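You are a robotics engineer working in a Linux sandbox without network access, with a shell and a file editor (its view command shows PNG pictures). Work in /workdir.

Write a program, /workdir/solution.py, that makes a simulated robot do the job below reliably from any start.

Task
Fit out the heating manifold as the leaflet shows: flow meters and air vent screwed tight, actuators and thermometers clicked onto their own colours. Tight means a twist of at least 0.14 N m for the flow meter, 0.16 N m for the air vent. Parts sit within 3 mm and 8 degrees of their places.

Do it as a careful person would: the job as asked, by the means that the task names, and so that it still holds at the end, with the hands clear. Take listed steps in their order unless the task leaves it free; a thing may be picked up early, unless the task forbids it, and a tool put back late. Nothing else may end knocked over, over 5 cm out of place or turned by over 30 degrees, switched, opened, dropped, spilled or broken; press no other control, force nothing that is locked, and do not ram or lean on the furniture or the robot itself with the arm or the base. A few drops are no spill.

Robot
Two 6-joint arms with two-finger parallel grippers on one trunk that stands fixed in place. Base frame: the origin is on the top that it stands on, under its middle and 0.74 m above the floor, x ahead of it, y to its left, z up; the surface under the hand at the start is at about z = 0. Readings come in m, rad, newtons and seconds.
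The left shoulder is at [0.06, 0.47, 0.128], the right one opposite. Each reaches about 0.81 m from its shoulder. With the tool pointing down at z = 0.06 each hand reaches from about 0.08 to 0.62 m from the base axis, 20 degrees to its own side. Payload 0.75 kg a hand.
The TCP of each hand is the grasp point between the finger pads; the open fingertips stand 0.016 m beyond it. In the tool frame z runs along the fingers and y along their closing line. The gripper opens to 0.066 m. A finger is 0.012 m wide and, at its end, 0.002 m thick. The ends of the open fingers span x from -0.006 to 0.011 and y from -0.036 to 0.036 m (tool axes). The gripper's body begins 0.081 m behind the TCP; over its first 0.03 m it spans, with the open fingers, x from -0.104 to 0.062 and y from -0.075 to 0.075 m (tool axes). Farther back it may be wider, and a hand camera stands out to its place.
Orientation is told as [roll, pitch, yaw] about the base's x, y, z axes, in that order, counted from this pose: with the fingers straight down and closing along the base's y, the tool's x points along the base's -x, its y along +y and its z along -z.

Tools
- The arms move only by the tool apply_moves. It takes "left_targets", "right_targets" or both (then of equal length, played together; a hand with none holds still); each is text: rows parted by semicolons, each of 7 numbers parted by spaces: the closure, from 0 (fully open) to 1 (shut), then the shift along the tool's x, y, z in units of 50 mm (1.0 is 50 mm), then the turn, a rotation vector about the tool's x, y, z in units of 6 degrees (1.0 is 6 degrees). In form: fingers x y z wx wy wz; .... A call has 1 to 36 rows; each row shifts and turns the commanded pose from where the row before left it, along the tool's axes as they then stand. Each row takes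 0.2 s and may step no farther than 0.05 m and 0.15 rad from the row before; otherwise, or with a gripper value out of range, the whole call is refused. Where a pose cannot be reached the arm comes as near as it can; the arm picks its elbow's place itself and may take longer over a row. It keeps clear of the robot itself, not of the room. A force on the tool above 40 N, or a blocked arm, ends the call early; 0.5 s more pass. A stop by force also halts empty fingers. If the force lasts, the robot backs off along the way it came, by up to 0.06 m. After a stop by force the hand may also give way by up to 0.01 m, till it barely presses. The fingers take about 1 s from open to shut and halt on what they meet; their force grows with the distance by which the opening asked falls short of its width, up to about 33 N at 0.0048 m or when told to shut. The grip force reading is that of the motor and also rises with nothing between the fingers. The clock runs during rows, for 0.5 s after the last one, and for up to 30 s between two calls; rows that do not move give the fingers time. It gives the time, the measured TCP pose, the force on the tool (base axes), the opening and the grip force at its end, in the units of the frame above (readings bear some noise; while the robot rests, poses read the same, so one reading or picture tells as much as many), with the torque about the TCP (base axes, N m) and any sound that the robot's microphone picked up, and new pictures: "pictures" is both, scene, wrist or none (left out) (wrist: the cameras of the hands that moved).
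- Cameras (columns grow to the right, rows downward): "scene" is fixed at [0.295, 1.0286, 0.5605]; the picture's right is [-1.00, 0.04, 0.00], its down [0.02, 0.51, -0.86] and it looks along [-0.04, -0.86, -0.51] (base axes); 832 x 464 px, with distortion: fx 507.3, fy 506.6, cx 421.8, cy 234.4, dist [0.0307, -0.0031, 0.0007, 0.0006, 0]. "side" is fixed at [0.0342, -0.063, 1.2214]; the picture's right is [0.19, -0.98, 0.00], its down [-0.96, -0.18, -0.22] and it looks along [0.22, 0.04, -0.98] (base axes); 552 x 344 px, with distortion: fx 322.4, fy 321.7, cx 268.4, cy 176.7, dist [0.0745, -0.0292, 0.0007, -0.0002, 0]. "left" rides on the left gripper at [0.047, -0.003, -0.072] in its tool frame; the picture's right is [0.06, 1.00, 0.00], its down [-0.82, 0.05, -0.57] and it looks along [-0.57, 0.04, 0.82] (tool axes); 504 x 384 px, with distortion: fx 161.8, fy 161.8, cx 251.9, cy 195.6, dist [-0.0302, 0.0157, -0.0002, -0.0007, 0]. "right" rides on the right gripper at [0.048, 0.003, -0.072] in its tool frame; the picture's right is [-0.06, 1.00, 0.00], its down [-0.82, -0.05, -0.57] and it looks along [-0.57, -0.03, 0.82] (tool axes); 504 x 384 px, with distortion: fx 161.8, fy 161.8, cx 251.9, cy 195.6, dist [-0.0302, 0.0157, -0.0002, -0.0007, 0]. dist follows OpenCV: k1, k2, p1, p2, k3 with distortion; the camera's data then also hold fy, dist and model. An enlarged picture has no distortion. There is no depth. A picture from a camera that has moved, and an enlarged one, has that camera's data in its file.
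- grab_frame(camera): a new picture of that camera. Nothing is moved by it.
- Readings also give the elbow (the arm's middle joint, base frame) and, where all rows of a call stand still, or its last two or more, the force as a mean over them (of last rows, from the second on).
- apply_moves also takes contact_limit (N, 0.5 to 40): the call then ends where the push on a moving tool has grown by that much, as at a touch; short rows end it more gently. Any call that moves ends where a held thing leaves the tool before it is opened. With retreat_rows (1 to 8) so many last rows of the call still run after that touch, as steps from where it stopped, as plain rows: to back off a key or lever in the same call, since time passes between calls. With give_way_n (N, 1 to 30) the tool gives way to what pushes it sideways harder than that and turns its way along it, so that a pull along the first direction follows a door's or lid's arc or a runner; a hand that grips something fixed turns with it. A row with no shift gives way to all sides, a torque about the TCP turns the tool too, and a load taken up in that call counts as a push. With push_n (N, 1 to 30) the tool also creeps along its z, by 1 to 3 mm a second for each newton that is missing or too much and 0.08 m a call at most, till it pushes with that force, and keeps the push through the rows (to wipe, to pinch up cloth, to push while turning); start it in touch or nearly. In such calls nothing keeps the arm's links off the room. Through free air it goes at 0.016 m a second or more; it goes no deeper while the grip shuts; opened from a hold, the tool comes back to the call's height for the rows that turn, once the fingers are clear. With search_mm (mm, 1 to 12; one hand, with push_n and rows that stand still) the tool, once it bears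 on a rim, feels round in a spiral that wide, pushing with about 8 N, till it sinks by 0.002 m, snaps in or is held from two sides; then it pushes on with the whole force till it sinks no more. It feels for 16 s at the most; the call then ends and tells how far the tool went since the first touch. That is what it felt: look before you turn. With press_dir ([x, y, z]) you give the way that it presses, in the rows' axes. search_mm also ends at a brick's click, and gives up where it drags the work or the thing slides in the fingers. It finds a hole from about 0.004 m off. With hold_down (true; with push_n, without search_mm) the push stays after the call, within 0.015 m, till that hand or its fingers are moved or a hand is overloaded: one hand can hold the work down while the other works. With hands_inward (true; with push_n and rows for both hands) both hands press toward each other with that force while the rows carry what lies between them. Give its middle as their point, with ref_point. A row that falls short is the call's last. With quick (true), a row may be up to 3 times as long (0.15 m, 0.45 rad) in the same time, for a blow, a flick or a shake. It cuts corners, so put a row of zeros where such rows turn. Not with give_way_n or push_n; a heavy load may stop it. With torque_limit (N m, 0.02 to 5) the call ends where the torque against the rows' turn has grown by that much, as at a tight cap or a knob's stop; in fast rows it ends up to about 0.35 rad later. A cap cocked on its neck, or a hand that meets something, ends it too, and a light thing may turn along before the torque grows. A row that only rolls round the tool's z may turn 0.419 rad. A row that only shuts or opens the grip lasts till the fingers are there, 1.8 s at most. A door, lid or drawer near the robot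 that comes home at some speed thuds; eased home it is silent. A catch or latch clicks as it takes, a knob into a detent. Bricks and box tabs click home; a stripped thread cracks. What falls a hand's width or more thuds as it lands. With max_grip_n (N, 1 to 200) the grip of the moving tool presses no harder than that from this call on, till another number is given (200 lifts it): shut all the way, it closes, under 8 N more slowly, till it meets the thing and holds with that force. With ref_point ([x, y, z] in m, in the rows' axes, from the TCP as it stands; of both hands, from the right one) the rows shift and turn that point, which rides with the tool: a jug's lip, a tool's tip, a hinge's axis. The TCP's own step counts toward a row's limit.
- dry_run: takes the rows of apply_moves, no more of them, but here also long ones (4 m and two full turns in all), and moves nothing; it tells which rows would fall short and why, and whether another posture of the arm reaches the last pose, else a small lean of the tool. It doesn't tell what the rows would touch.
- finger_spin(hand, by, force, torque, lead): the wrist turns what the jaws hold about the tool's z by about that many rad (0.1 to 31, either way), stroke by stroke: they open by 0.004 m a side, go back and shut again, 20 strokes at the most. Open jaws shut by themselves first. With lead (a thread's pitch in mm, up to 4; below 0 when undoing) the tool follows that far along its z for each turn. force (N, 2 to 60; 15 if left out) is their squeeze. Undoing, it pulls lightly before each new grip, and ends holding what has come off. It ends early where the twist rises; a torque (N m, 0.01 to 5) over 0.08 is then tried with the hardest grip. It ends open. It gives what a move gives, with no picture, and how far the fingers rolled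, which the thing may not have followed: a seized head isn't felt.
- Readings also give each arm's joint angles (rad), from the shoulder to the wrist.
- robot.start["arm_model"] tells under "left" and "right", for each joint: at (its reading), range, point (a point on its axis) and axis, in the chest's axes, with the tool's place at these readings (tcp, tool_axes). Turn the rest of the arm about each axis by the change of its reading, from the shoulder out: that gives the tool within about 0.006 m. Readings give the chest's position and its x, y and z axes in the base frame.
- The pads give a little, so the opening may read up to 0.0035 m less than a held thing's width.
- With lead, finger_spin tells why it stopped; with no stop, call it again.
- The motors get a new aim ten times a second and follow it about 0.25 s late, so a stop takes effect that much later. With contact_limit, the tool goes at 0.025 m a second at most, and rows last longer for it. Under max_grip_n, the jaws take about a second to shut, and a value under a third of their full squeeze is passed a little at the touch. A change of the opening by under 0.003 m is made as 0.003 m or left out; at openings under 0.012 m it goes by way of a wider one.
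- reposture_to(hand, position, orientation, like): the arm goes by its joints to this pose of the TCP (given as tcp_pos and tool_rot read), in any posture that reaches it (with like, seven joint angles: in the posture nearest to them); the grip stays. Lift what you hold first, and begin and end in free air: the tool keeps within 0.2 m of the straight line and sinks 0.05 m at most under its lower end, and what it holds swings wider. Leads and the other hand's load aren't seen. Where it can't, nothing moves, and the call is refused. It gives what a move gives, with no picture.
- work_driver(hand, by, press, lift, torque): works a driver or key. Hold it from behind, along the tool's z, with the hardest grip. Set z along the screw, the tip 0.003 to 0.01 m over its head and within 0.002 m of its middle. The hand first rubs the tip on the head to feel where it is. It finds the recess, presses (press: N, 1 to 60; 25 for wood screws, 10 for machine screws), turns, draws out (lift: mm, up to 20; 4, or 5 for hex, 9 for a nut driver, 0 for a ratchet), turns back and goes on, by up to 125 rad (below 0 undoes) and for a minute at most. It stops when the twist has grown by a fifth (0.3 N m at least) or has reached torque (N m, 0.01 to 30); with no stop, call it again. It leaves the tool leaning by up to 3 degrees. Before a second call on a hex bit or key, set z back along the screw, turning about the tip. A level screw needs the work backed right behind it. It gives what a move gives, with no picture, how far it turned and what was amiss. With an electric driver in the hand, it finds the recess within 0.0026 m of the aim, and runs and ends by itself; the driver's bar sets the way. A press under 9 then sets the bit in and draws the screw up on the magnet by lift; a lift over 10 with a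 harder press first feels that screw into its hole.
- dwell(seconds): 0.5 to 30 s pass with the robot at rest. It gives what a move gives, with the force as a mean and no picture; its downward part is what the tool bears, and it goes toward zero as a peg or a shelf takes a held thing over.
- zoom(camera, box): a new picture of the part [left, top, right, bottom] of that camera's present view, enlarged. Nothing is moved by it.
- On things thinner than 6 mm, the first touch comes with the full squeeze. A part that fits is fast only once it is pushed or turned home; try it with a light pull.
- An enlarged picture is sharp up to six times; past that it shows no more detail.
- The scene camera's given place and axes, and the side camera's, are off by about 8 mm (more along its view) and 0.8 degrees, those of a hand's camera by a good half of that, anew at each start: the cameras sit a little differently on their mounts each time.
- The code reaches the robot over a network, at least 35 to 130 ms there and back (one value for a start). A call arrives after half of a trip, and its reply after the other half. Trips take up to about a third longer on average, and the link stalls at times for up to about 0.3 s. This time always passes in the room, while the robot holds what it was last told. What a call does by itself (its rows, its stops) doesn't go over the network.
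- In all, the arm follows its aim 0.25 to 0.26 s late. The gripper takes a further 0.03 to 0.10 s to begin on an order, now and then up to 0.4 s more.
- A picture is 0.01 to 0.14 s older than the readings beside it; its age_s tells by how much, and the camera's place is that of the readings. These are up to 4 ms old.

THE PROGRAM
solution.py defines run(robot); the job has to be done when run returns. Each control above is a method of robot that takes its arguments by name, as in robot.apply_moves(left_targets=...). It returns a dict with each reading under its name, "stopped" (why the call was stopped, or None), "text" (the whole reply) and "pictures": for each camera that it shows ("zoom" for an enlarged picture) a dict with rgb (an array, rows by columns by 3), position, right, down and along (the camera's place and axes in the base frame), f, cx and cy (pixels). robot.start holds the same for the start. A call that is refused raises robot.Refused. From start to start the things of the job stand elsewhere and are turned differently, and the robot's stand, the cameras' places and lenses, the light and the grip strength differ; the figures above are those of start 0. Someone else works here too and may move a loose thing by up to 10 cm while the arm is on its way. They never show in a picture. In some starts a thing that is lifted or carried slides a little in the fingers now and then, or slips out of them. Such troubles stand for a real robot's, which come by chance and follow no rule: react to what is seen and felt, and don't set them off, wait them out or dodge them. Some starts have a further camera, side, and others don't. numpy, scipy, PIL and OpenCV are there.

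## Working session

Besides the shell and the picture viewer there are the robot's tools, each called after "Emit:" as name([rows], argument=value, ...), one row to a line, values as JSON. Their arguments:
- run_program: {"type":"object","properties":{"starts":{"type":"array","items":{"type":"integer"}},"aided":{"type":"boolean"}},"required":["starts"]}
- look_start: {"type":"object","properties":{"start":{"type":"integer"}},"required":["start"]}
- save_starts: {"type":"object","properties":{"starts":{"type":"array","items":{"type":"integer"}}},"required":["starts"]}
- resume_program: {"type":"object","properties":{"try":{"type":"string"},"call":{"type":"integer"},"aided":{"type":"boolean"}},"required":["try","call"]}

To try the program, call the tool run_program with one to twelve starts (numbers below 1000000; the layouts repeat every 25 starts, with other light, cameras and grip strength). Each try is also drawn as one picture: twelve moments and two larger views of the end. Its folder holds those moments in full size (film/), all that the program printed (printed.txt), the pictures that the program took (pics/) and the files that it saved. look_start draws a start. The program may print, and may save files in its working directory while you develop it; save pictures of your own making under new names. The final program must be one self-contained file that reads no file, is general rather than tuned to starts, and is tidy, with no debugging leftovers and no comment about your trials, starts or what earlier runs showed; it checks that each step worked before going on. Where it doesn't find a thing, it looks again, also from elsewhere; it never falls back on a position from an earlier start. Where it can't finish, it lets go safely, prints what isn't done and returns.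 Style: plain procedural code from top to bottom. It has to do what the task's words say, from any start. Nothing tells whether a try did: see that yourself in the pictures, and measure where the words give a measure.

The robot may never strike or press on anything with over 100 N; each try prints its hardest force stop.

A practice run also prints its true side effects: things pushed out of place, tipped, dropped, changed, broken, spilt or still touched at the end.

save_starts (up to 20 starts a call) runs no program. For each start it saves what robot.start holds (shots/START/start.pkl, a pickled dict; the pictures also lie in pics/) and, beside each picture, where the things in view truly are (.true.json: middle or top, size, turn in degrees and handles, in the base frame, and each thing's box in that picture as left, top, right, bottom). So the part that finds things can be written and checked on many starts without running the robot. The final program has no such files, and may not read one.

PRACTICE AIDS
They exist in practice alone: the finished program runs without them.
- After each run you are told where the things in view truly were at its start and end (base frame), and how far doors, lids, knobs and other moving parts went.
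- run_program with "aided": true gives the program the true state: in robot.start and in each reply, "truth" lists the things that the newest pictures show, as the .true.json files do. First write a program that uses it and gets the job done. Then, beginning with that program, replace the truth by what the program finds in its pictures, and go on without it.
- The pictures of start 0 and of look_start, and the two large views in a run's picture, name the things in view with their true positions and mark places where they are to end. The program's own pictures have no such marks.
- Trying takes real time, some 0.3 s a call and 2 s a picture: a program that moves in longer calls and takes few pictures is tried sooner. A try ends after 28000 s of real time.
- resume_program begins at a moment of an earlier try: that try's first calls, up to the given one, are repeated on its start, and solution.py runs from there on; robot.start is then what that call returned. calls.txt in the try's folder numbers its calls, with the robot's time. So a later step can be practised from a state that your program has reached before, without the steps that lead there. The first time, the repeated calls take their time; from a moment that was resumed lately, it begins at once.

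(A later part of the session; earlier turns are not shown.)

```bash
cd /workdir && cat src/h_handle.py src/i_mount.py
```

```text
# ---------------------------------------------------------------- picking and laying down

def settle(arm, held, goal, aside, above, tries):
    """Brings the foot of what the tool holds to the goal, correcting for what the joints' friction leaves.

    It is there when it is no farther aside or above than this, nor a millimetre too low.
    """
    p, R = pose_for(held, goal, tool_pose(arm)[1])
    for _ in range(tries):
        reply = slide(arm, p, R, rest=1, pace=.5)
        miss = miss_of(arm, held, goal)
        note("  settle", miss * 1000)  #dbg
        if reply["stopped"]:
            raise Trouble(f"the hand was stopped: {reply['stopped']}")
        if norm(miss[:2]) < aside and -max(.001, above / 2) < miss[2] < above:
            break


def raised(thing, height):
    return dict(thing, foot=thing["foot"] + UP * height)


def miss_of(arm, held, goal):
    return moved(held, *tool_pose(arm))["foot"] - goal["foot"]


def push_in(arm, held, goal, depth, stride, forces):
    """Pushes what the tool holds down toward the goal till it is this near or clicks.

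    The next of the forces, each a push and a sideways shake, is only used while it sticks.
    """
    R, slack, level = tool_pose(arm)[1], arm["aim"] - arm["q"], 0
    slack[1] = JOINT_PLAY[1]
    slack = np.clip(slack, -JOINT_PLAY, JOINT_PLAY)
    miss = miss_of(arm, held, goal)
    while miss[2] > depth and level < len(forces):
        q = joints_for(arm, *pose_for(held, raised(goal, max(miss[2] - stride, 0)), R)) + slack
        if np.isnan(q).any():
            raise Trouble("the place is out of reach")
        force, shake = forces[level]
        angles = np.arange(6) * 2.6 + level
        sideways = np.column_stack([np.cos(angles), np.sin(angles), 0 * angles])[:6 * (shake > 0)] * shake
        reply = press(arm, q, held["foot"], np.vstack([sideways, np.zeros(3)]) - UP * force)
        before, miss = miss, miss_of(arm, held, goal)
        note("  push", force, shake, st(arm, goal, held))  #dbg
        if reply["stopped"] or clicked(reply):
            break
        level += before[2] - miss[2] < .0015
    return miss


def pick(job, arm, part, grasp, q):
    """Looks at the part once more from just above, grips it and lifts it."""
    planned, (p, R) = dict(part), tool_pose(arm, q)
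    take_turn(job, arm)
    arm["closure"] = closure_for(grasp["width"] + SPARE_GAP)
    job["scene"] = middle(part)
    travel(job, arm, joints_for(arm, p + UP * PICK_RISE, R))
    part["trust"] = 0
    note_parts(job, look(arm, middle(part), .075), middle(part), .12, part)
    if part["trust"] < .85 - .1 * part.get("failures", 0):
        part["failures"] = part.get("failures", 0) + 1
        raise Trouble("the part is not seen where it was")
    if norm(middle(part) - middle(planned)) > .008 or angle_between(part["axis"], planned["axis"]) > .2:
        raise Trouble("the part has moved")
    part["failures"] = part.get("failures", 0) + 1
    settle(arm, grasp, raised(part, .022), .002, .01, 1)
    settle(arm, grasp, part, .0015, .002, 3)
    set_fingers(arm, 0)
    held = seen_from(part, *tool_pose(arm))
    note("  gripped", arm["gap"] * 1000, arm["reply"][arm["side"] + "_gripper_force"], held["foot"] * 1000, held["axis"], grasp["foot"] * 1000)  #dbg
    arm["held"] = dict(solid(part["name"], held["foot"] * [1, 0, 1], unit(held["axis"] * [1, 0, 1])), width=grasp["width"])
    forget(job, part)
    check_grip(arm)
    slide(arm, p + UP * PICK_RISE, R, pace=.5, rest=1)
    check_grip(arm)


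def has_grip(arm):
    return -.005 < arm["gap"] - arm["held"]["width"] < .004


def check_grip(arm):
    if not has_grip(arm):
        raise Trouble("the part is not in the fingers as it should be")


def as_grasp(held):
    axis = unit(held["axis"] * [1, 0, 1])
    return dict(held, R=np.column_stack([np.cross([0, 1, 0], axis), [0, 1, 0], axis]))


def measure_held(arm, view):
    """Finds how the part lies in the fingers, searching wider if it has slid or swung."""
    p, R = tool_pose(arm)
    pad, best = p + R @ [.002, 0, .006], dict(things=[moved(arm["held"], p, R)], quality=0)
    for slips, swings in [([0], [0]), ([-.006, .006], [0]), (np.arange(-3, 4) * .004, np.arange(-4, 5) * .2), ([-.006, -.003, .003, .006], [-.1, 0, .1])]:
        held = best["things"][0] if len(swings) == 3 else moved(arm["held"], p, R)
        for slip, swing in zip(*grid(slips, swings)):
            spin = turn(R[:, 1] * swing)
            found = dict(things=[moved(held, pad - spin @ (pad - held["axis"] * slip), spin)])
            for reach in (.002, .0007):
                found = fit(view, found["things"], pad, [.003, .001, .003, .03, .1, .03], reach, axes=R, rounds=5)
            best = max(best, found, key=lambda found: found["quality"])
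        if best["quality"] > .65:
            break
    held = seen_from(best["things"][0], p, R)
    note("  held", best["quality"], best.get("points"), (held["foot"] - arm["held"]["foot"]) * 1000, np.degrees(np.cross(arm["held"]["axis"], held["axis"])))  #dbg
    if best["quality"] > .4:
        arm["held"] = held
    return best["quality"] > .4


def hover(job, arm, place, q, rise):
    """Carries the part to just over a place and measures it there. Returns the picture of both.

    If the part has shifted in the fingers, the hand's way of holding it there is chosen anew.
    """
    for _ in range(3):
        goal = joints_for(arm, *pose_for(arm["held"], raised(place, rise), tool_pose(arm, q)[1]))
        travel(job, arm, goal)
        check_grip(arm)
        before = arm["held"]
        view = look(arm, np.vstack([hull_of(moved(before, *tool_pose(arm))), hull_of(raised(place, rise / 4))]), .012)
        if not measure_held(arm, view):
            raise Trouble("the part is not seen in the fingers")
        if norm(arm["held"]["foot"] - before["foot"]) < .004 and angle_between(arm["held"]["axis"], before["axis"]) < .1:
            return view
        scores, joints = ways_to_hold(arm, place, rise, bodies_round(job, place), [as_grasp(arm["held"])])
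        if scores[0] < 0:
            break
        q = joints[0]
    raise Trouble("the part has shifted too far in the fingers")


def let_go(job, arm, part, rise):
    """Opens the fingers, notes the part as left there, and lifts the hand off it."""
    ease(arm)
    p, R = tool_pose(arm)
    set_fingers(arm, arm["held"]["width"] + SPARE_GAP)
    arm["held"] = None
    job["parts"] += [part] if part else []
    slide(arm, p + UP * rise, R, pace=.4, rest=0)


def lay_down(job, arm, place, q):
    """Sets the held part on the table."""
    hover(job, arm, place, q, .035)
    settle(arm, arm["held"], raised(place, .005), .002, .004, 2)
    push_in(arm, arm["held"], raised(place, -.003), .0005, .002, [(2, 0)])
    let_go(job, arm, dict(place, detail=0), PICK_RISE)


def put_back(job, arm):
    """Sets the held part on a free spot of the table as it happens to be held, and lets go of it."""
    held = moved(arm["held"], *tool_pose(arm))
    for lean in np.radians([*RESTS[kind_of(held)], 0, 45]):
        for place in staging_places(job, held, arm, arm, lean):
            scores, joints = ways_to_hold(arm, place, .04, obstacles(job), [as_grasp(arm["held"])])
            if scores[0] > 0:
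                travel(job, arm, joints_for(arm, *pose_for(arm["held"], raised(place, .04), tool_pose(arm, joints[0])[1])))
                push_in(arm, arm["held"], raised(place, -.02), .0005, .005, [(2, 0)])
                job["scene"] = middle(place)
                return let_go(job, arm, None, PICK_RISE)
    raise Trouble("no place to put the part back")


# ---------------------------------------------------------------- mounting

def home_of(job, name, port):
    """Where the part stands when it is home on this port."""
    kind = name.split()[-1]
    level = MOUNTS[kind]["level"]
    return dict(solid(name, ports_at(*job["manifold"])[port]["foot"] + UP * level), port=port, sunk=-level if kind in PLUGS else -1)


def placed(job, name, port):
    return next((part for part in job["parts"] if part["name"] == name and part.get("port") == port), None)


def fixtures(job, but=None):
    """The ports and the parts on them as they show: an actuator covers its seat, and a collar makes one with its meter."""
    parts = [part for part in job["parts"] if "port" in part and part is not but]
    covered = [part["port"] for part in job["parts"] if "port" in part and kind_of(part) == "actuator"]
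    collared = [part["port"] for part in job["parts"] if "port" in part and kind_of(part) == "collar"]
    things = [port for k, port in enumerate(ports_at(*job["manifold"])) if k not in covered]
    for part in parts:
        if kind_of(part) == "meter" and part["port"] in collared:
            things.append(dict(part, name="collared meter"))
        elif kind_of(part) == "actuator" or part["port"] not in covered + collared:
            things.append(part)
    return things


def move_manifold(job, pivot, motion):
    """Notes that the manifold, with all that is on it, has slid on the table."""
    spin = about(2, motion[5])
    shift = pivot + motion[:3] * [1, 1, 0] - spin @ pivot
    job["manifold"] = shift + spin @ job["manifold"][0], spin @ job["manifold"][1]
    for part in job["parts"]:
        if "port" in part:
            part.update(moved(part, shift, spin))


def sight_home(job, arm, view, name, port):
    """Where the part's home lies for this arm in this posture, going by the ports and parts round it."""
    home, part = home_of(job, name, port), placed(job, name, port)
    near = [thing for thing in fixtures(job, part) if norm((thing["foot"] - home["foot"])[:2]) < .13]
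    others = [moved(arm["held"], *tool_pose(arm))] if arm["held"] else [part] if part and name != "collar" else []
    for reach in (.002, .005):
        found = fit(view, near, home["foot"], [reach, reach, .0001, .002, .002, 3 * reach], reach, others)
        note("  home", found["quality"], found["points"], found["motion"] * 1000, "sd", np.sqrt(np.diag(np.linalg.inv(found["information"] + np.eye(6))))[:3] * 1000); show(view, found["things"] + others, "home")  #dbg
        if found["points"] < 40:
            return home
        if found["quality"] > .42:
            if norm(found["motion"][:2]) > .002:
                move_manifold(job, home["foot"], found["motion"])
            return dict(home, foot=home["foot"] + found["motion"][:3] * [1, 1, 0])
    job["manifold moved"] = True
    raise Trouble("the manifold is not where it was")


def set_in(job, arm, name, port, q):
    """Brings the held part over its place and taps it lightly till it has entered. Returns its home as felt."""
    mounting, failed = MOUNTS[name.split()[-1]], []
    for _ in range(8):
        seen = sight_home(job, arm, hover(job, arm, home_of(job, name, port), q, mounting["clear"] + .02), name, port)
        offsets = np.column_stack(grid(*[np.arange(-12, 13) * .00025] * 2, [0]))
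        odds = np.exp(-(norm(offsets) / .0015) ** 2) * np.prod([1 - .8 * np.exp(-(norm(offsets - miss) / .0012) ** 2) for miss in failed], 0)
        target = dict(seen, foot=seen["foot"] + offsets[odds.argmax()])
        settle(arm, arm["held"], raised(target, mounting["meets"] + .009), .001, .02, 2)
        settle(arm, arm["held"], raised(target, mounting["meets"] + .003), .0007, .02, 5)
        note("  above", st(arm, seen))  #dbg
        miss = push_in(arm, arm["held"], target, mounting["entered"] - .001, .002, [(2, 0), (4, 0), (4, 2)])
        if mounting["entered"] < miss[2] < mounting["meets"] - .001:
            miss = push_in(arm, arm["held"], target, mounting["entered"], .002, [(6, 3)])
        check_grip(arm)
        if miss[2] < mounting["entered"]:
            return dict(target, foot=target["foot"] + miss * [1, 1, 0])
        failed.append(miss_of(arm, arm["held"], seen) * [1, 1, 0])
        q = arm["q"]
        ease(arm)
        slide(arm, *pose_for(arm["held"], raised(target, mounting["clear"] + .02), tool_pose(arm)[1]), pace=.3, rest=0)
    raise Trouble("the part does not go in")


def mount(job, arm, name, port, q):
    """Sets the held part on its port, pushes it as far as it goes, and leaves it there."""
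    kind, clicks = name.split()[-1], arm["clicks"]
    job["scene"] = home_of(job, name, port)["foot"]
    home = set_in(job, arm, name, port, q)
    if kind in SCREWED:
        push_in(arm, arm["held"], home, .0065, .002, [(4, 0), (7, 2)])
    elif kind == "collar":
        push_in(arm, arm["held"], home, .0015, .012, [(4, 0), (8, 2)])
    elif arm["clicks"] == clicks:
        push_in(arm, arm["held"], home, -.003, .004, [(8, 2), (15, 0), (22, 0)])
    part = raised(home_of(job, name, port), max(miss_of(arm, arm["held"], home)[2], 0))
    part["locked"] = kind in CLICKED and arm["clicks"] > clicks
    let_go(job, arm, part, MOUNTS[kind]["clear"] + .02)
    if kind not in SCREWED:
        inspect(job, arm, part)


def inspect(job, arm, part, view=None):
    """Measures how high the part stands on its port. Returns its home as seen from here, and that height."""
    reach = MOUNTS[kind_of(part)]["clear"]
    home = home_of(job, part["name"], part["port"])
    view = view or look(arm, np.vstack([hull_of(home), hull_of(raised(part, .005))]), .03)
    home = sight_home(job, arm, view, part["name"], part["port"])
    others = [thing for thing in fixtures(job) if norm((thing["foot"] - home["foot"])[:2]) > .01]
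    fits = [fit(view, [dict(raised(home, height), sunk=home["sunk"] - height)], home["foot"], [.001, .001, .002, .02, .02, .02], .001, others, rounds=5)
            for height in np.arange(0, reach + .001, .002)]
    best = max(fits, key=lambda found: found["quality"])
    height = (best["things"][0]["foot"] - home["foot"])[2]
    note("  inspect", part["name"], best["quality"], best["points"], (best["things"][0]["foot"] - home["foot"]) * 1000, np.degrees(best["things"][0]["axis"][:2])); show(view, best["things"], "inspect", others)  #dbg
    if best["quality"] < .5:
        raise Trouble(f"the {part['name']} is not seen on its port")
    part.update(raised(home_of(job, part["name"], part["port"]), height), sunk=home["sunk"] - height)
    part["fast"] = height < (.0025 if kind_of(part) in CLICKED else .0014) and (part.get("locked") or kind_of(part) not in SCREWED + CLICKED)
    return home, height


def come_over(job, part, rise):
    """Brings the better placed hand over the part, as upright as it reaches.

    Returns the arm, the part in tool axes as it lies when the fingertips are on it, and the joint readings above it.
    """
    mounting, leans, options = MOUNTS[kind_of(part)], np.arange(0, .8, .02), []
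    for arm in job["arms"]:
        outward = (part["foot"] - SHOULDERS[arm["side"]])[:2]
        R = about(2, np.arctan2(outward[1], outward[0])) @ about(1, -leans) @ TOOL_DOWN
        p = part["foot"] + UP * mounting["touch"] - R @ FINGERTIP
        above = joints_for(arm, p + UP * rise, R)
        low, high = joint_margin(joints_for(arm, p + UP * .005, R)) > .02, joint_margin(above) > .02
        if (low & high).any():
            cost = norm(outward) + leans[low.argmax()] - .03 * (job["busy"] == arm["side"])
            options.append((cost, arm, seen_from(part, p[low.argmax()], R[low.argmax()]), above[(low & high).argmax()]))
    if not options:
        raise Trouble(f"the {part['name']} is out of reach from above")
    _, arm, grasp, above = min(options, key=lambda option: option[0])
    take_turn(job, arm)
    job["scene"] = part["foot"]
    arm["closure"] = closure_for(mounting["gap"])
    travel(job, arm, above)
    return arm, grasp, above


def roll(arm, angle, step=.41, **options):
    """Turns the hand about its fingers."""
    count = int(np.ceil(abs(angle) / step + 1e-6))
    return send(arm, np.tile([0, 0, 0, 0, 0, angle / count], (count, 1)), **options)


def tighten(arm):
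    """Turns on in small steps till the twist stays high. Returns the twist that was reached."""
    twists = [arm["reply"][arm["side"] + "_moment"][2]]
    while len(twists) < 2 or (len(twists) < 8 and min(twists[-2:]) < .24 and arm["q"][5] < JOINT_HIGH[5]):
        twists.append(roll(arm, .1 if twists[-1] < .3 else .01)[arm["side"] + "_moment"][2])
    note("  twists", np.array(twists))  #dbg
    return np.mean(twists[-2:])


def screw_tight(job, part):
    """Screws the part down stroke by stroke, till it stands at home and resists with enough twist."""
    mounting = MOUNTS[kind_of(part)]
    arm, grasp, above = come_over(job, part, SHAPES[part["name"]]["high"] - mounting["touch"] + .012)
    home, height = inspect(job, arm, part)
    settle(arm, grasp, raised(home, height + .004), .002, .01, 2)
    for stroke in range(8):
        roll(arm, -2.7 - arm["q"][5])
        settle(arm, grasp, raised(home, height + .001), .0013, .0025, 4)
        arm["closure"] = 1
        send(arm, np.zeros((1, 6)))
        note("  grip", st(arm, home, grasp), arm["gap"] * 1000, arm["reply"][arm["side"] + "_gripper_force"])  #dbg
        if not -.014 < arm["gap"] - mounting["gap"] < -.006:
            raise Trouble(f"the fingers do not find the {part['name']}")
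        stopped = roll(arm, 2.45 - arm["q"][5], .41 if height > .0016 else .25, torque_limit=.14)["stopped"]
        part["locked"] = bool(stopped) and tighten(arm) > .2
        height = max(height - THREAD_PITCH * (arm["q"][5] + 2.7) / (2 * np.pi), 0)
        astray = norm(miss_of(arm, grasp, home)[:2]) > .002
        note("  stroke", st(arm, home, grasp), arm["gap"] * 1000, arm["q"][5], arm["reply"][arm["side"] + "_moment"][2])  #dbg
        arm["closure"] = closure_for(mounting["gap"])
        send(arm, np.zeros((1, 6)))
        if stopped or astray or stroke > 2:
            home, height = inspect(job, arm, part)
            if part["fast"]:
                break
    roll(arm, above[5] - arm["q"][5])
    slide(arm, *tool_pose(arm, above), pace=.5, rest=0)


def press_home(job, part):
    """Presses the part down with the fingertips, harder and harder, till it clicks or sinks no more."""
    arm, grasp, above = come_over(job, part, .04 if kind_of(part) == "collar" else .025)
    home, height = inspect(job, arm, part)
    clicks = arm["clicks"]
    settle(arm, grasp, raised(home, height + .005), .001, .01, 4)
    push_in(arm, grasp, home, -.003, .003, [(6, 0), (14, 0), (22, 0), (28, 0), (33, 0)])
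    ease(arm)
    slide(arm, *tool_pose(arm, above), pace=.3)
    part["presses"] = part.get("presses", 0) + 1
    part["locked"] = part.get("locked") or arm["clicks"] > clicks or part["presses"] > 2
    inspect(job, arm, part)
```

```bash
cd /workdir && cat src/j_job.py src/f_find.py
```

```text
# ---------------------------------------------------------------- recovering

def back_off(job, arm):
    """Takes the hand up and away from the work, and empties it."""
    if arm["pressing"]:
        ease(arm)
    if arm["held"] and arm["gap"] < .006:
        job["scene"], arm["held"] = tool_pose(arm)[0], None
    if not arm["held"] and arm["closure"] == 1:
        set_fingers(arm, arm["gap"] + .01)
    p = tool_pose(arm)[0]
    follow(arm, [risen(arm, arm["q"], min(p[2] + rise, .19)) for rise in (.015, .03, .06, .1)], pace=.5)
    if arm["held"]:
        put_back(job, arm)


def find_manifold_again(job):
    """Finds the manifold from above by its ports and all that is on them."""
    tried = []
    for arm in job["arms"] * 2:
        centre, R = job["manifold"]
        view = view_from_above(job, arm, centre, .24, .22, tried)
        if not view:
            continue
        starts = [(centre + [x, y, 0], R) for x, y in zip(*grid(*[np.arange(-2, 3) * .01] * 2))]
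        starts += [pose_of(ports) for ports in guess_ports(job, view, centre, .11, turn_of(R)[2] + np.radians(np.arange(-21, 22, 3)))]
        fits = []
        for spot, axes in starts:
            motion = np.concatenate([(spot - centre) * [1, 1, 0], turn_of(axes @ R.T) * UP])
            things = [moved(seen_from(thing, centre, R), centre + motion[:3], turn(motion[3:]) @ R) for thing in fixtures(job)]
            found = fit(view, things, centre + motion[:3], [.008, .008, .001, .004, .004, .06], .005, rounds=7)
            fits.append((found["quality"], motion + found["motion"]))
        quality, motion = max(fits, key=lambda entry: entry[0])
        note("manifold again", quality, motion * 1000)  #dbg
        if quality > .5:
            job["manifold moved"] = False
            return move_manifold(job, centre, motion)
    raise Trouble("the manifold is not found again")


def check_port(job, name, port):
    """Looks whether a part of this name stands on the port, and notes what is so."""
    part, tried = placed(job, name, port) or home_of(job, name, port), []
    forget(job, part)
    job["parts"].append(part)
    for _ in range(2):
        arm = nearer_arm(job, part["foot"])
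        view = view_from_above(job, arm, middle(part), .14, .06, tried)
        try:
            if view and inspect(job, arm, part, view) and colour_match(job, view, part)[0] > .2:
                return
        except Trouble:
            pass
    forget(job, part)


def recover(job, name, port):
    """After a mishap, frees the hands and finds out where everything is."""
    for arm in job["arms"]:
        if arm["side"] == job["busy"]:
            back_off(job, arm)
    job["surveyed"] = not missing(job)
    if job["manifold moved"]:
        find_manifold_again(job)
    if placed(job, name, port) or (name in missing(job) and norm((job["scene"] - home_of(job, name, port)["foot"])[:2]) < .04):
        check_port(job, name, port)
    job["surveyed"] = not missing(job)
    survey(job, job["scene"] * [1, 1, 0])
    job["surveyed"] = True


# ---------------------------------------------------------------- the job

def prepare(job):
    """Calibrates both arms and finds everything on the table."""
    for arm in job["arms"]:
        calibrate_on_manifold(job, arm)
    note(job["manifold"][0] * 1000, "rings", job["rings"].ravel())  #dbg
    find_leaflet(job)
    survey(job)
    job["surveyed"] = True


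def steps_of(job):
    """The leaflet's steps, with each actuator on the seat whose ring has its colour."""
    colours = linear_sum_assignment(-job["rings"])[1]
    return [(f"{ACTUATOR_COLOURS[colours[port - 4]]} actuator" if name == "actuator" else name, port) for name, port in STEPS]


def advance(job, name, port):
    """Does the next thing that this step needs."""
    part = placed(job, name, port)
    if part:
        return screw_tight(job, part) if kind_of(part) in SCREWED else press_home(job, part)
    if not loose_parts(job, name):
        raise Trouble(f"no {name} is found")
    home = home_of(job, name, port)
    arm, part, place, grasp, q_pick, q_place = plan_carry(job, home)
    pick(job, arm, part, grasp, q_pick)
    if place is home:
        mount(job, arm, name, port, q_place)
    else:
        lay_down(job, arm, place, q_place)


def is_done(job, name, port):
    return (placed(job, name, port) or {}).get("fast", False)


def do_step(job, name, port):
    """Works on one step till it is done, recovering from what goes wrong."""
    mishap = None
    for _ in range(14):
        if is_done(job, name, port):
            return
        note("=====", name, port, "t", max(arm["reply"]["time_s"] for arm in job["arms"]), mishap or ""); save_job(job, str(_D["n"]))  #dbg
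        try:
            if mishap:
                recover(job, name, port)
                mishap = None
            else:
                advance(job, name, port)
        except (Trouble, job["arms"][0]["robot"].Refused) as trouble:
            mishap = trouble
    if not is_done(job, name, port):
        raise Trouble(f"the {name} could not be fitted: {mishap or 'it does not sit fast'}")


def finish(job):
    """Empties the hands and parks both arms."""
    for arm in job["arms"]:
        try:
            if abs(arm["q"] - PARKED).max() > .1:
                back_off(job, arm)
                travel(job, arm, PARKED)
        except (Trouble, arm["robot"].Refused) as trouble:
            print(f"The {arm['side']} arm could not be parked: {trouble}.")


def run(robot):
    job = {"arms": [make_arm(robot, side) for side in SHOULDERS], "busy": None, "manifold": None, "manifold moved": False,
           "rings": np.zeros((4, 4)), "parts": [], "surveyed": False, "scene": np.array([.3, 0, 0]),
           "wood": np.array([.23, .38, 5.1]), "leaflet": leaflet_body(np.array([.42, 0, 0]), 0, .45)}
    try:
        prepare(job)
        for name, port in steps_of(job):
            do_step(job, name, port)
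    except (Trouble, robot.Refused) as trouble:
        print(f"Stopped: {trouble}.")
    finish(job)
    undone = [name for name, port in steps_of(job) if not is_done(job, name, port)]
    print("Not done: " + ", ".join(undone) + "." if undone else "The manifold is fitted out.")
# ---------------------------------------------------------------- finding the leaflet and the loose parts

SEARCH_LEVEL = .015
SEARCH_SPOTS = np.column_stack(grid(np.arange(0, .7, .02), np.arange(-.76, .7, .02), [SEARCH_LEVEL]))


def find_leaflet(job):
    """Finds the leaflet's foot as the near edge of a wide white patch behind the manifold."""
    centre, white, tried = job["manifold"][0] * [1, 1, 0] + [.24, 0, 0], 0, []
    x, y = np.meshgrid(np.arange(-60, 61) * CELL, np.arange(-140, 141) * CELL)
    headings = np.radians(np.arange(-18, 19, 1.5))
    for count, arm in enumerate(job["arms"][::-1] * 3):
        view = view_from_above(job, arm, centre + SHOULDERS[arm["side"]] * [0, .3, 0] - [.03, 0, 0], .33, .3, tried)
        if not view:
            continue
        plan = plan_view(job, view, centre, .46, 0)
        white = white + np.maximum(plan["maps"]["white"], plan["maps"]["grey"])
        scores = []
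        for heading in headings:
            behind, along = x * np.cos(heading) + y * np.sin(heading), abs(y * np.cos(heading) - x * np.sin(heading))
            edge = np.where((behind > 0) & (along < .215), 1, -1) * (abs(behind) < .025) * (along < .25)
            scores.append(cv2.matchTemplate(np.clip(white, -1, 1), np.float32(edge / abs(edge).sum()), cv2.TM_CCORR))
        k, row, column = np.unravel_index(np.argmax(scores), np.shape(scores))
        note("leaflet", scores[k][row, column], np.degrees(headings[k]), (plan["corner"] + np.add([column, row], [60, 140]) * CELL) * 1000)  #dbg
        if count and scores[k][row, column] > .7:
            job["leaflet"] = leaflet_body(np.append(plan["corner"] + np.add([column, row], [60, 140]) * CELL, 0), headings[k], .225)
            return
    raise Trouble("the leaflet is not found")


def without_fixtures(job, view):
    """The view with all that is tall and in its place masked out."""
    masked = view["masked"].copy()
    hulls = [hull_of(part) for part in job["parts"] if "port" in part]
    for body in fixed_bodies(job):
        half = body["half"]
        if len(half) == 3:
            corners = np.column_stack(grid(*[[-1, 1]] * 3)) * half
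        else:
            angle, end = grid(np.arange(12) * np.pi / 6, [-1, 1])
            corners = np.column_stack([half[0] * np.cos(angle), half[0] * np.sin(angle), half[1] * end])
        if not .01 < body["centre"][2] < .0107:
            hulls.append(np.maximum(body["centre"] + corners @ body["R"].T, [-9, -9, 0]))
    for hull in hulls:
        if ((hull - view["p"]) @ view["R"][:, 2]).max() > .02:
            paint_hull(view, masked, hull, 1)
    return dict(view, masked=masked)


def looks_of(shape, R):
    """How the points of the skin look in these axes. Steel mirrors the table unless it faces upward."""
    _, normals, _, looks = shape["skin"]
    return np.where((looks == "steel") & (normals @ R[2] > .4), "grey", looks)


def stamp(plan, part, half):
    """For each look of the part, how much it would cover of the plan's cells round the part's middle."""
    shape, R = SHAPES[part["name"]], frame_of(part["axis"])
    (points, normals, areas, _), looks = shape["skin"], looks_of(shape, R)
    eye = (plan["eye"] - part["foot"]) @ R
    facing = (normals * unit(eye - points)).sum(1)
    seen = (facing > 0) & (looks != "steel")
    seen[seen] = ~hidden(shape, points[seen], eye)
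    points, looks = part["foot"] + points[seen] @ R.T, looks[seen]
    rays = unit(plan["eye"] - points)
    flat = points - rays * ((points[:, 2] - plan["level"]) / rays[:, 2])[:, None]
    columns, rows = np.clip(np.round((flat - middle(part))[:, :2] / CELL).astype(int) + half, 0, 2 * half).T
    cells, weights, size = rows * (2 * half + 1) + columns, (facing * areas)[seen] / rays[:, 2] / CELL ** 2, 2 * half + 1
    return {look: np.float32(np.bincount(cells[looks == look], weights[looks == look], size * size)).reshape(size, size)
            for look in set(looks)}


def guesses_at(plan, row, column, names):
    """The parts, each at its best resting pose, whose colours would best explain the plan round this cell."""
    half, reach = 24, 14
    windows = {look: np.pad(cells, half + reach)[row:row + 2 * (half + reach) + 1, column:column + 2 * (half + reach) + 1]
               for look, cells in plan["maps"].items()}
    guesses = []
    for name in names:
        if (windows.get(name.split()[0], windows["brass"] * 0 + 1) > 0).sum() < 12:
            continue
        for lean in RESTS[name.split()[-1]]:
            best = -np.inf, None
            for heading in np.arange(20) * np.pi / 10 if lean % 180 else [0]:
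                part = resting(name, np.radians(lean), heading, plan["corner"] + np.array([column, row]) * CELL)
                cells = stamp(plan, part, half)
                score = sum(cv2.matchTemplate(windows[look], weights, cv2.TM_CCORR) for look, weights in cells.items())
                covered = cv2.GaussianBlur(sum(cells.values()), (0, 0), 1.2)[half + reach:half - reach - 1:-1, half + reach:half - reach - 1:-1]
                score = np.where(covered > .3, score, -np.inf)
                shift = np.subtract(np.unravel_index(score.argmax(), score.shape)[::-1], reach) * CELL
                if score.max() > best[0]:
                    best = score.max(), dict(part, foot=part["foot"] + [*shift, 0])
            guesses.append(best)
    most = max([score for score, _ in guesses] + [20])
    return [part for score, part in sorted(guesses, key=lambda guess: -guess[0])[:5] if score > .7 * most]


def colour_match(job, view, part):
    """From -1 to 1, how well the picture's colours suit the part, its own colour, and wood round it."""
    shape, R = SHAPES[part["name"]], frame_of(part["axis"])
    (points, normals, areas, _), looks = shape["skin"], looks_of(shape, R)
    eye = (view["p"] - part["foot"]) @ R
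    weights = np.maximum((normals * unit(eye - points)).sum(1), 0) * areas * ~hidden(shape, points, eye) * (looks != "steel")
    pixels = project(view, part["foot"] + points @ R.T)
    rim = cv2.convexHull(np.float32(pixels))[:, 0]
    rim = np.linspace(rim, np.roll(rim, 1, 0), 4).reshape(-1, 2)
    rim = rim + unit(rim - pixels.mean(0)) * .006 * view["f"] / norm(middle(part) - view["p"])
    pixels, looks, weights = np.vstack([pixels, rim])[None], np.append(looks, ["wood"] * len(rim)), np.append(weights, [1e-5] * len(rim))
    weights *= (sample(view["masked"], pixels)[0] == 0) & (pixels[0] > 0).all(1) & (pixels[0] < view["rgb"].shape[1::-1]).all(1)
    suits = sum(np.where(looks == look, values, 0) for look, values in likeness(sample(tones_of(job, view), pixels)[0]).items())
    return [(suits * weights)[some].sum() / (weights[some].sum() + 1e-5) for some in (looks != "wood", looks == part["name"].split()[0], looks == "wood")]


def measure_loose(job, view, part, slack):
    """The part as this picture shows it near its supposed pose, with the trust that it deserves."""
    others = [other for other in job["parts"] if norm(middle(other) - middle(part)) > .022]
    for reach, spread in ((slack, [slack, slack, .001, .06, .06, .2]), (.0015, [.002, .002, .0015, .06, .06, .1])):
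        found = fit(view, [part], middle(part), spread, reach, others, rounds=6)
        part = found["things"][0]
    whole, own, around = colour_match(job, view, part)
    trust = found["quality"] + .6 * whole + .5 * min(own, 0) + .3 * min(around, 0) - 8 / (found["points"] + 8)
    part = dict(part, info=(found["quality"], found["points"], whole, own, around))  #dbg
    return dict(part, trust=trust, detail=view["f"] / norm(middle(part) - view["p"]))


def best_of(job, view, guesses, slack):
    """The guess that the picture bears out best. A middling one is tried again a little along its axis."""
    found = [measure_loose(job, view, guess, slack) for guess in guesses]
    for part in sorted(found, key=lambda part: -part["trust"])[:2]:
        if part["trust"] > .4 and max(other["trust"] for other in found) < 1.05 and abs(part["axis"][2]) < .7:
            found += [measure_loose(job, view, dict(part, foot=part["foot"] + part["axis"] * [shift, shift, 0]), .002) for shift in (-.006, .006)]
    return max(found, key=lambda part: part["trust"], default=dict(trust=-1))


def well_seen(view, points):
    """Which of these points on the table the view shows steeply and finely enough, and with room round them."""
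    ring = np.array([[0, 0, 0], [.025, 0, 0], [-.025, 0, 0], [0, .025, 0], [0, -.025, 0]])
    pixels = project(view, points[:, None] + ring)
    clear = (sample(view["masked"], pixels) == 0) & (pixels > 0).all(-1) & (pixels < view["rgb"].shape[1::-1]).all(-1)
    return clear.all(1) & (unit(view["p"] - points)[:, 2] > .68) & ((points - view["p"]) @ view["R"][:, 2] / view["f"] < .0014)


def note_parts(job, view, centre, half, aim=None):
    """Brings the list of loose parts up to date with what the view shows round the centre."""
    view = without_fixtures(job, view)
    plan = plan_view(job, view, centre, half, SEARCH_LEVEL)
    for part in [part for part in job["parts"] if "port" not in part and in_sight(view, part)]:
        found = best_of(job, view, [part], .004)
        column, row = np.round((middle(part)[:2] - plan["corner"]) / CELL).astype(int)
        if found["trust"] < 1 and (part is aim or well_seen(view, middle(part)[None])[0]) and 0 <= min(row, column) <= max(row, column) < len(plan["seen"]):
            found = best_of(job, view, [found] + guesses_at(plan, row, column, [part["name"]]), .003)
        note("again", part["name"], found["trust"], np.array(found["info"]), (middle(found) - middle(part)) * 1000)  #dbg
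        if found["trust"] > .65 and (part is aim or found["detail"] > .8 * part["detail"] or well_seen(view, middle(part)[None])[0]):
            part.update(found)
        elif found["trust"] < .45 and (part is aim or well_seen(view, middle(part)[None])[0]):
            forget(job, part)
    lure = np.maximum(np.max([cells for look, cells in plan["maps"].items() if look not in ("black", "glass", "wood")], 0), 0)
    table = cv2.morphologyEx(np.uint8(plan["maps"]["wood"] > .3), cv2.MORPH_OPEN, np.ones((7, 7), np.uint8))
    table = cv2.morphologyEx(table, cv2.MORPH_CLOSE, cv2.getStructuringElement(cv2.MORPH_ELLIPSE, (45, 45)))
    lure = cv2.GaussianBlur(lure * table, (0, 0), 2)
    spots = np.dstack([*np.meshgrid(*(plan["corner"][:, None] + np.arange(len(lure)) * CELL)), np.full(lure.shape, SEARCH_LEVEL)])
    for _ in range(20):
        taken = cv2.dilate(np.uint8(depth_map(dict(view, masked=0 * view["masked"]), job["parts"]) < 9), np.ones((9, 9), np.uint8))
        lure *= sample(taken, project(view, spots)) == 0
        row, column = np.unravel_index(lure.argmax(), lure.shape)
        if lure[row, column] < .45:
            break
        cv2.circle(lure, (int(column), int(row)), 8, 0, -1)
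        names = [name for name in dict.fromkeys(KIT) if sum(part["name"] == name and "port" in part for part in job["parts"]) < KIT.count(name)]
        found = best_of(job, view, guesses_at(plan, row, column, names), .003)
        if "name" in found: note("found", found["name"], found["trust"], np.array(found["info"]), middle(found) * 1000, found["axis"])  #dbg
        if found["trust"] > .65:
            for rival in [part for part in job["parts"] if "port" not in part and norm(middle(part) - middle(found)) < .022]:
                forget(job, rival)
            job["parts"].append(found)
    show(view, job["parts"], "parts")  #dbg
    return view


def forget(job, part):
    job["parts"] = [other for other in job["parts"] if other is not part]


def loose_parts(job, name):
    return [part for part in job["parts"] if part["name"] == name and "port" not in part]


def missing(job):
    return [name for name in dict.fromkeys(KIT) if sum(part["name"] == name for part in job["parts"]) < KIT.count(name)]


def survey(job, centre=None):
    """Looks over the table, from round the centre outward, till all parts of the kit are known."""
    tried = []
    for _ in range(2):
        unseen = np.min([distance_to(body, SEARCH_SPOTS) for body in fixed_bodies(job)], 0) > .035
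        unseen &= np.min([norm(SEARCH_SPOTS - shoulder) for shoulder in SHOULDERS.values()], 0) < .74
        while unseen.sum() > 3:
            if not missing(job):
                return
            spots = SEARCH_SPOTS[unseen]
            crowd = np.exp(-(norm(spots[:, None] - spots) / .12) ** 2).sum(1)
            if centre is None:
                target = spots[(np.minimum(crowd, 70) * np.where(spots[:, 1] * SHOULDERS[job["busy"]][1] > 0, 1, .15)).argmax()]
            else:
                target = spots[(np.minimum(crowd, 20) / (.1 + norm(spots - centre))).argmax()]
            view = view_from_above(job, nearer_arm(job, target), target, .3, .23, tried)
            unseen &= norm(SEARCH_SPOTS - target) > .035
            if view:
                unseen &= ~well_seen(note_parts(job, view, target, .3), SEARCH_SPOTS)
```

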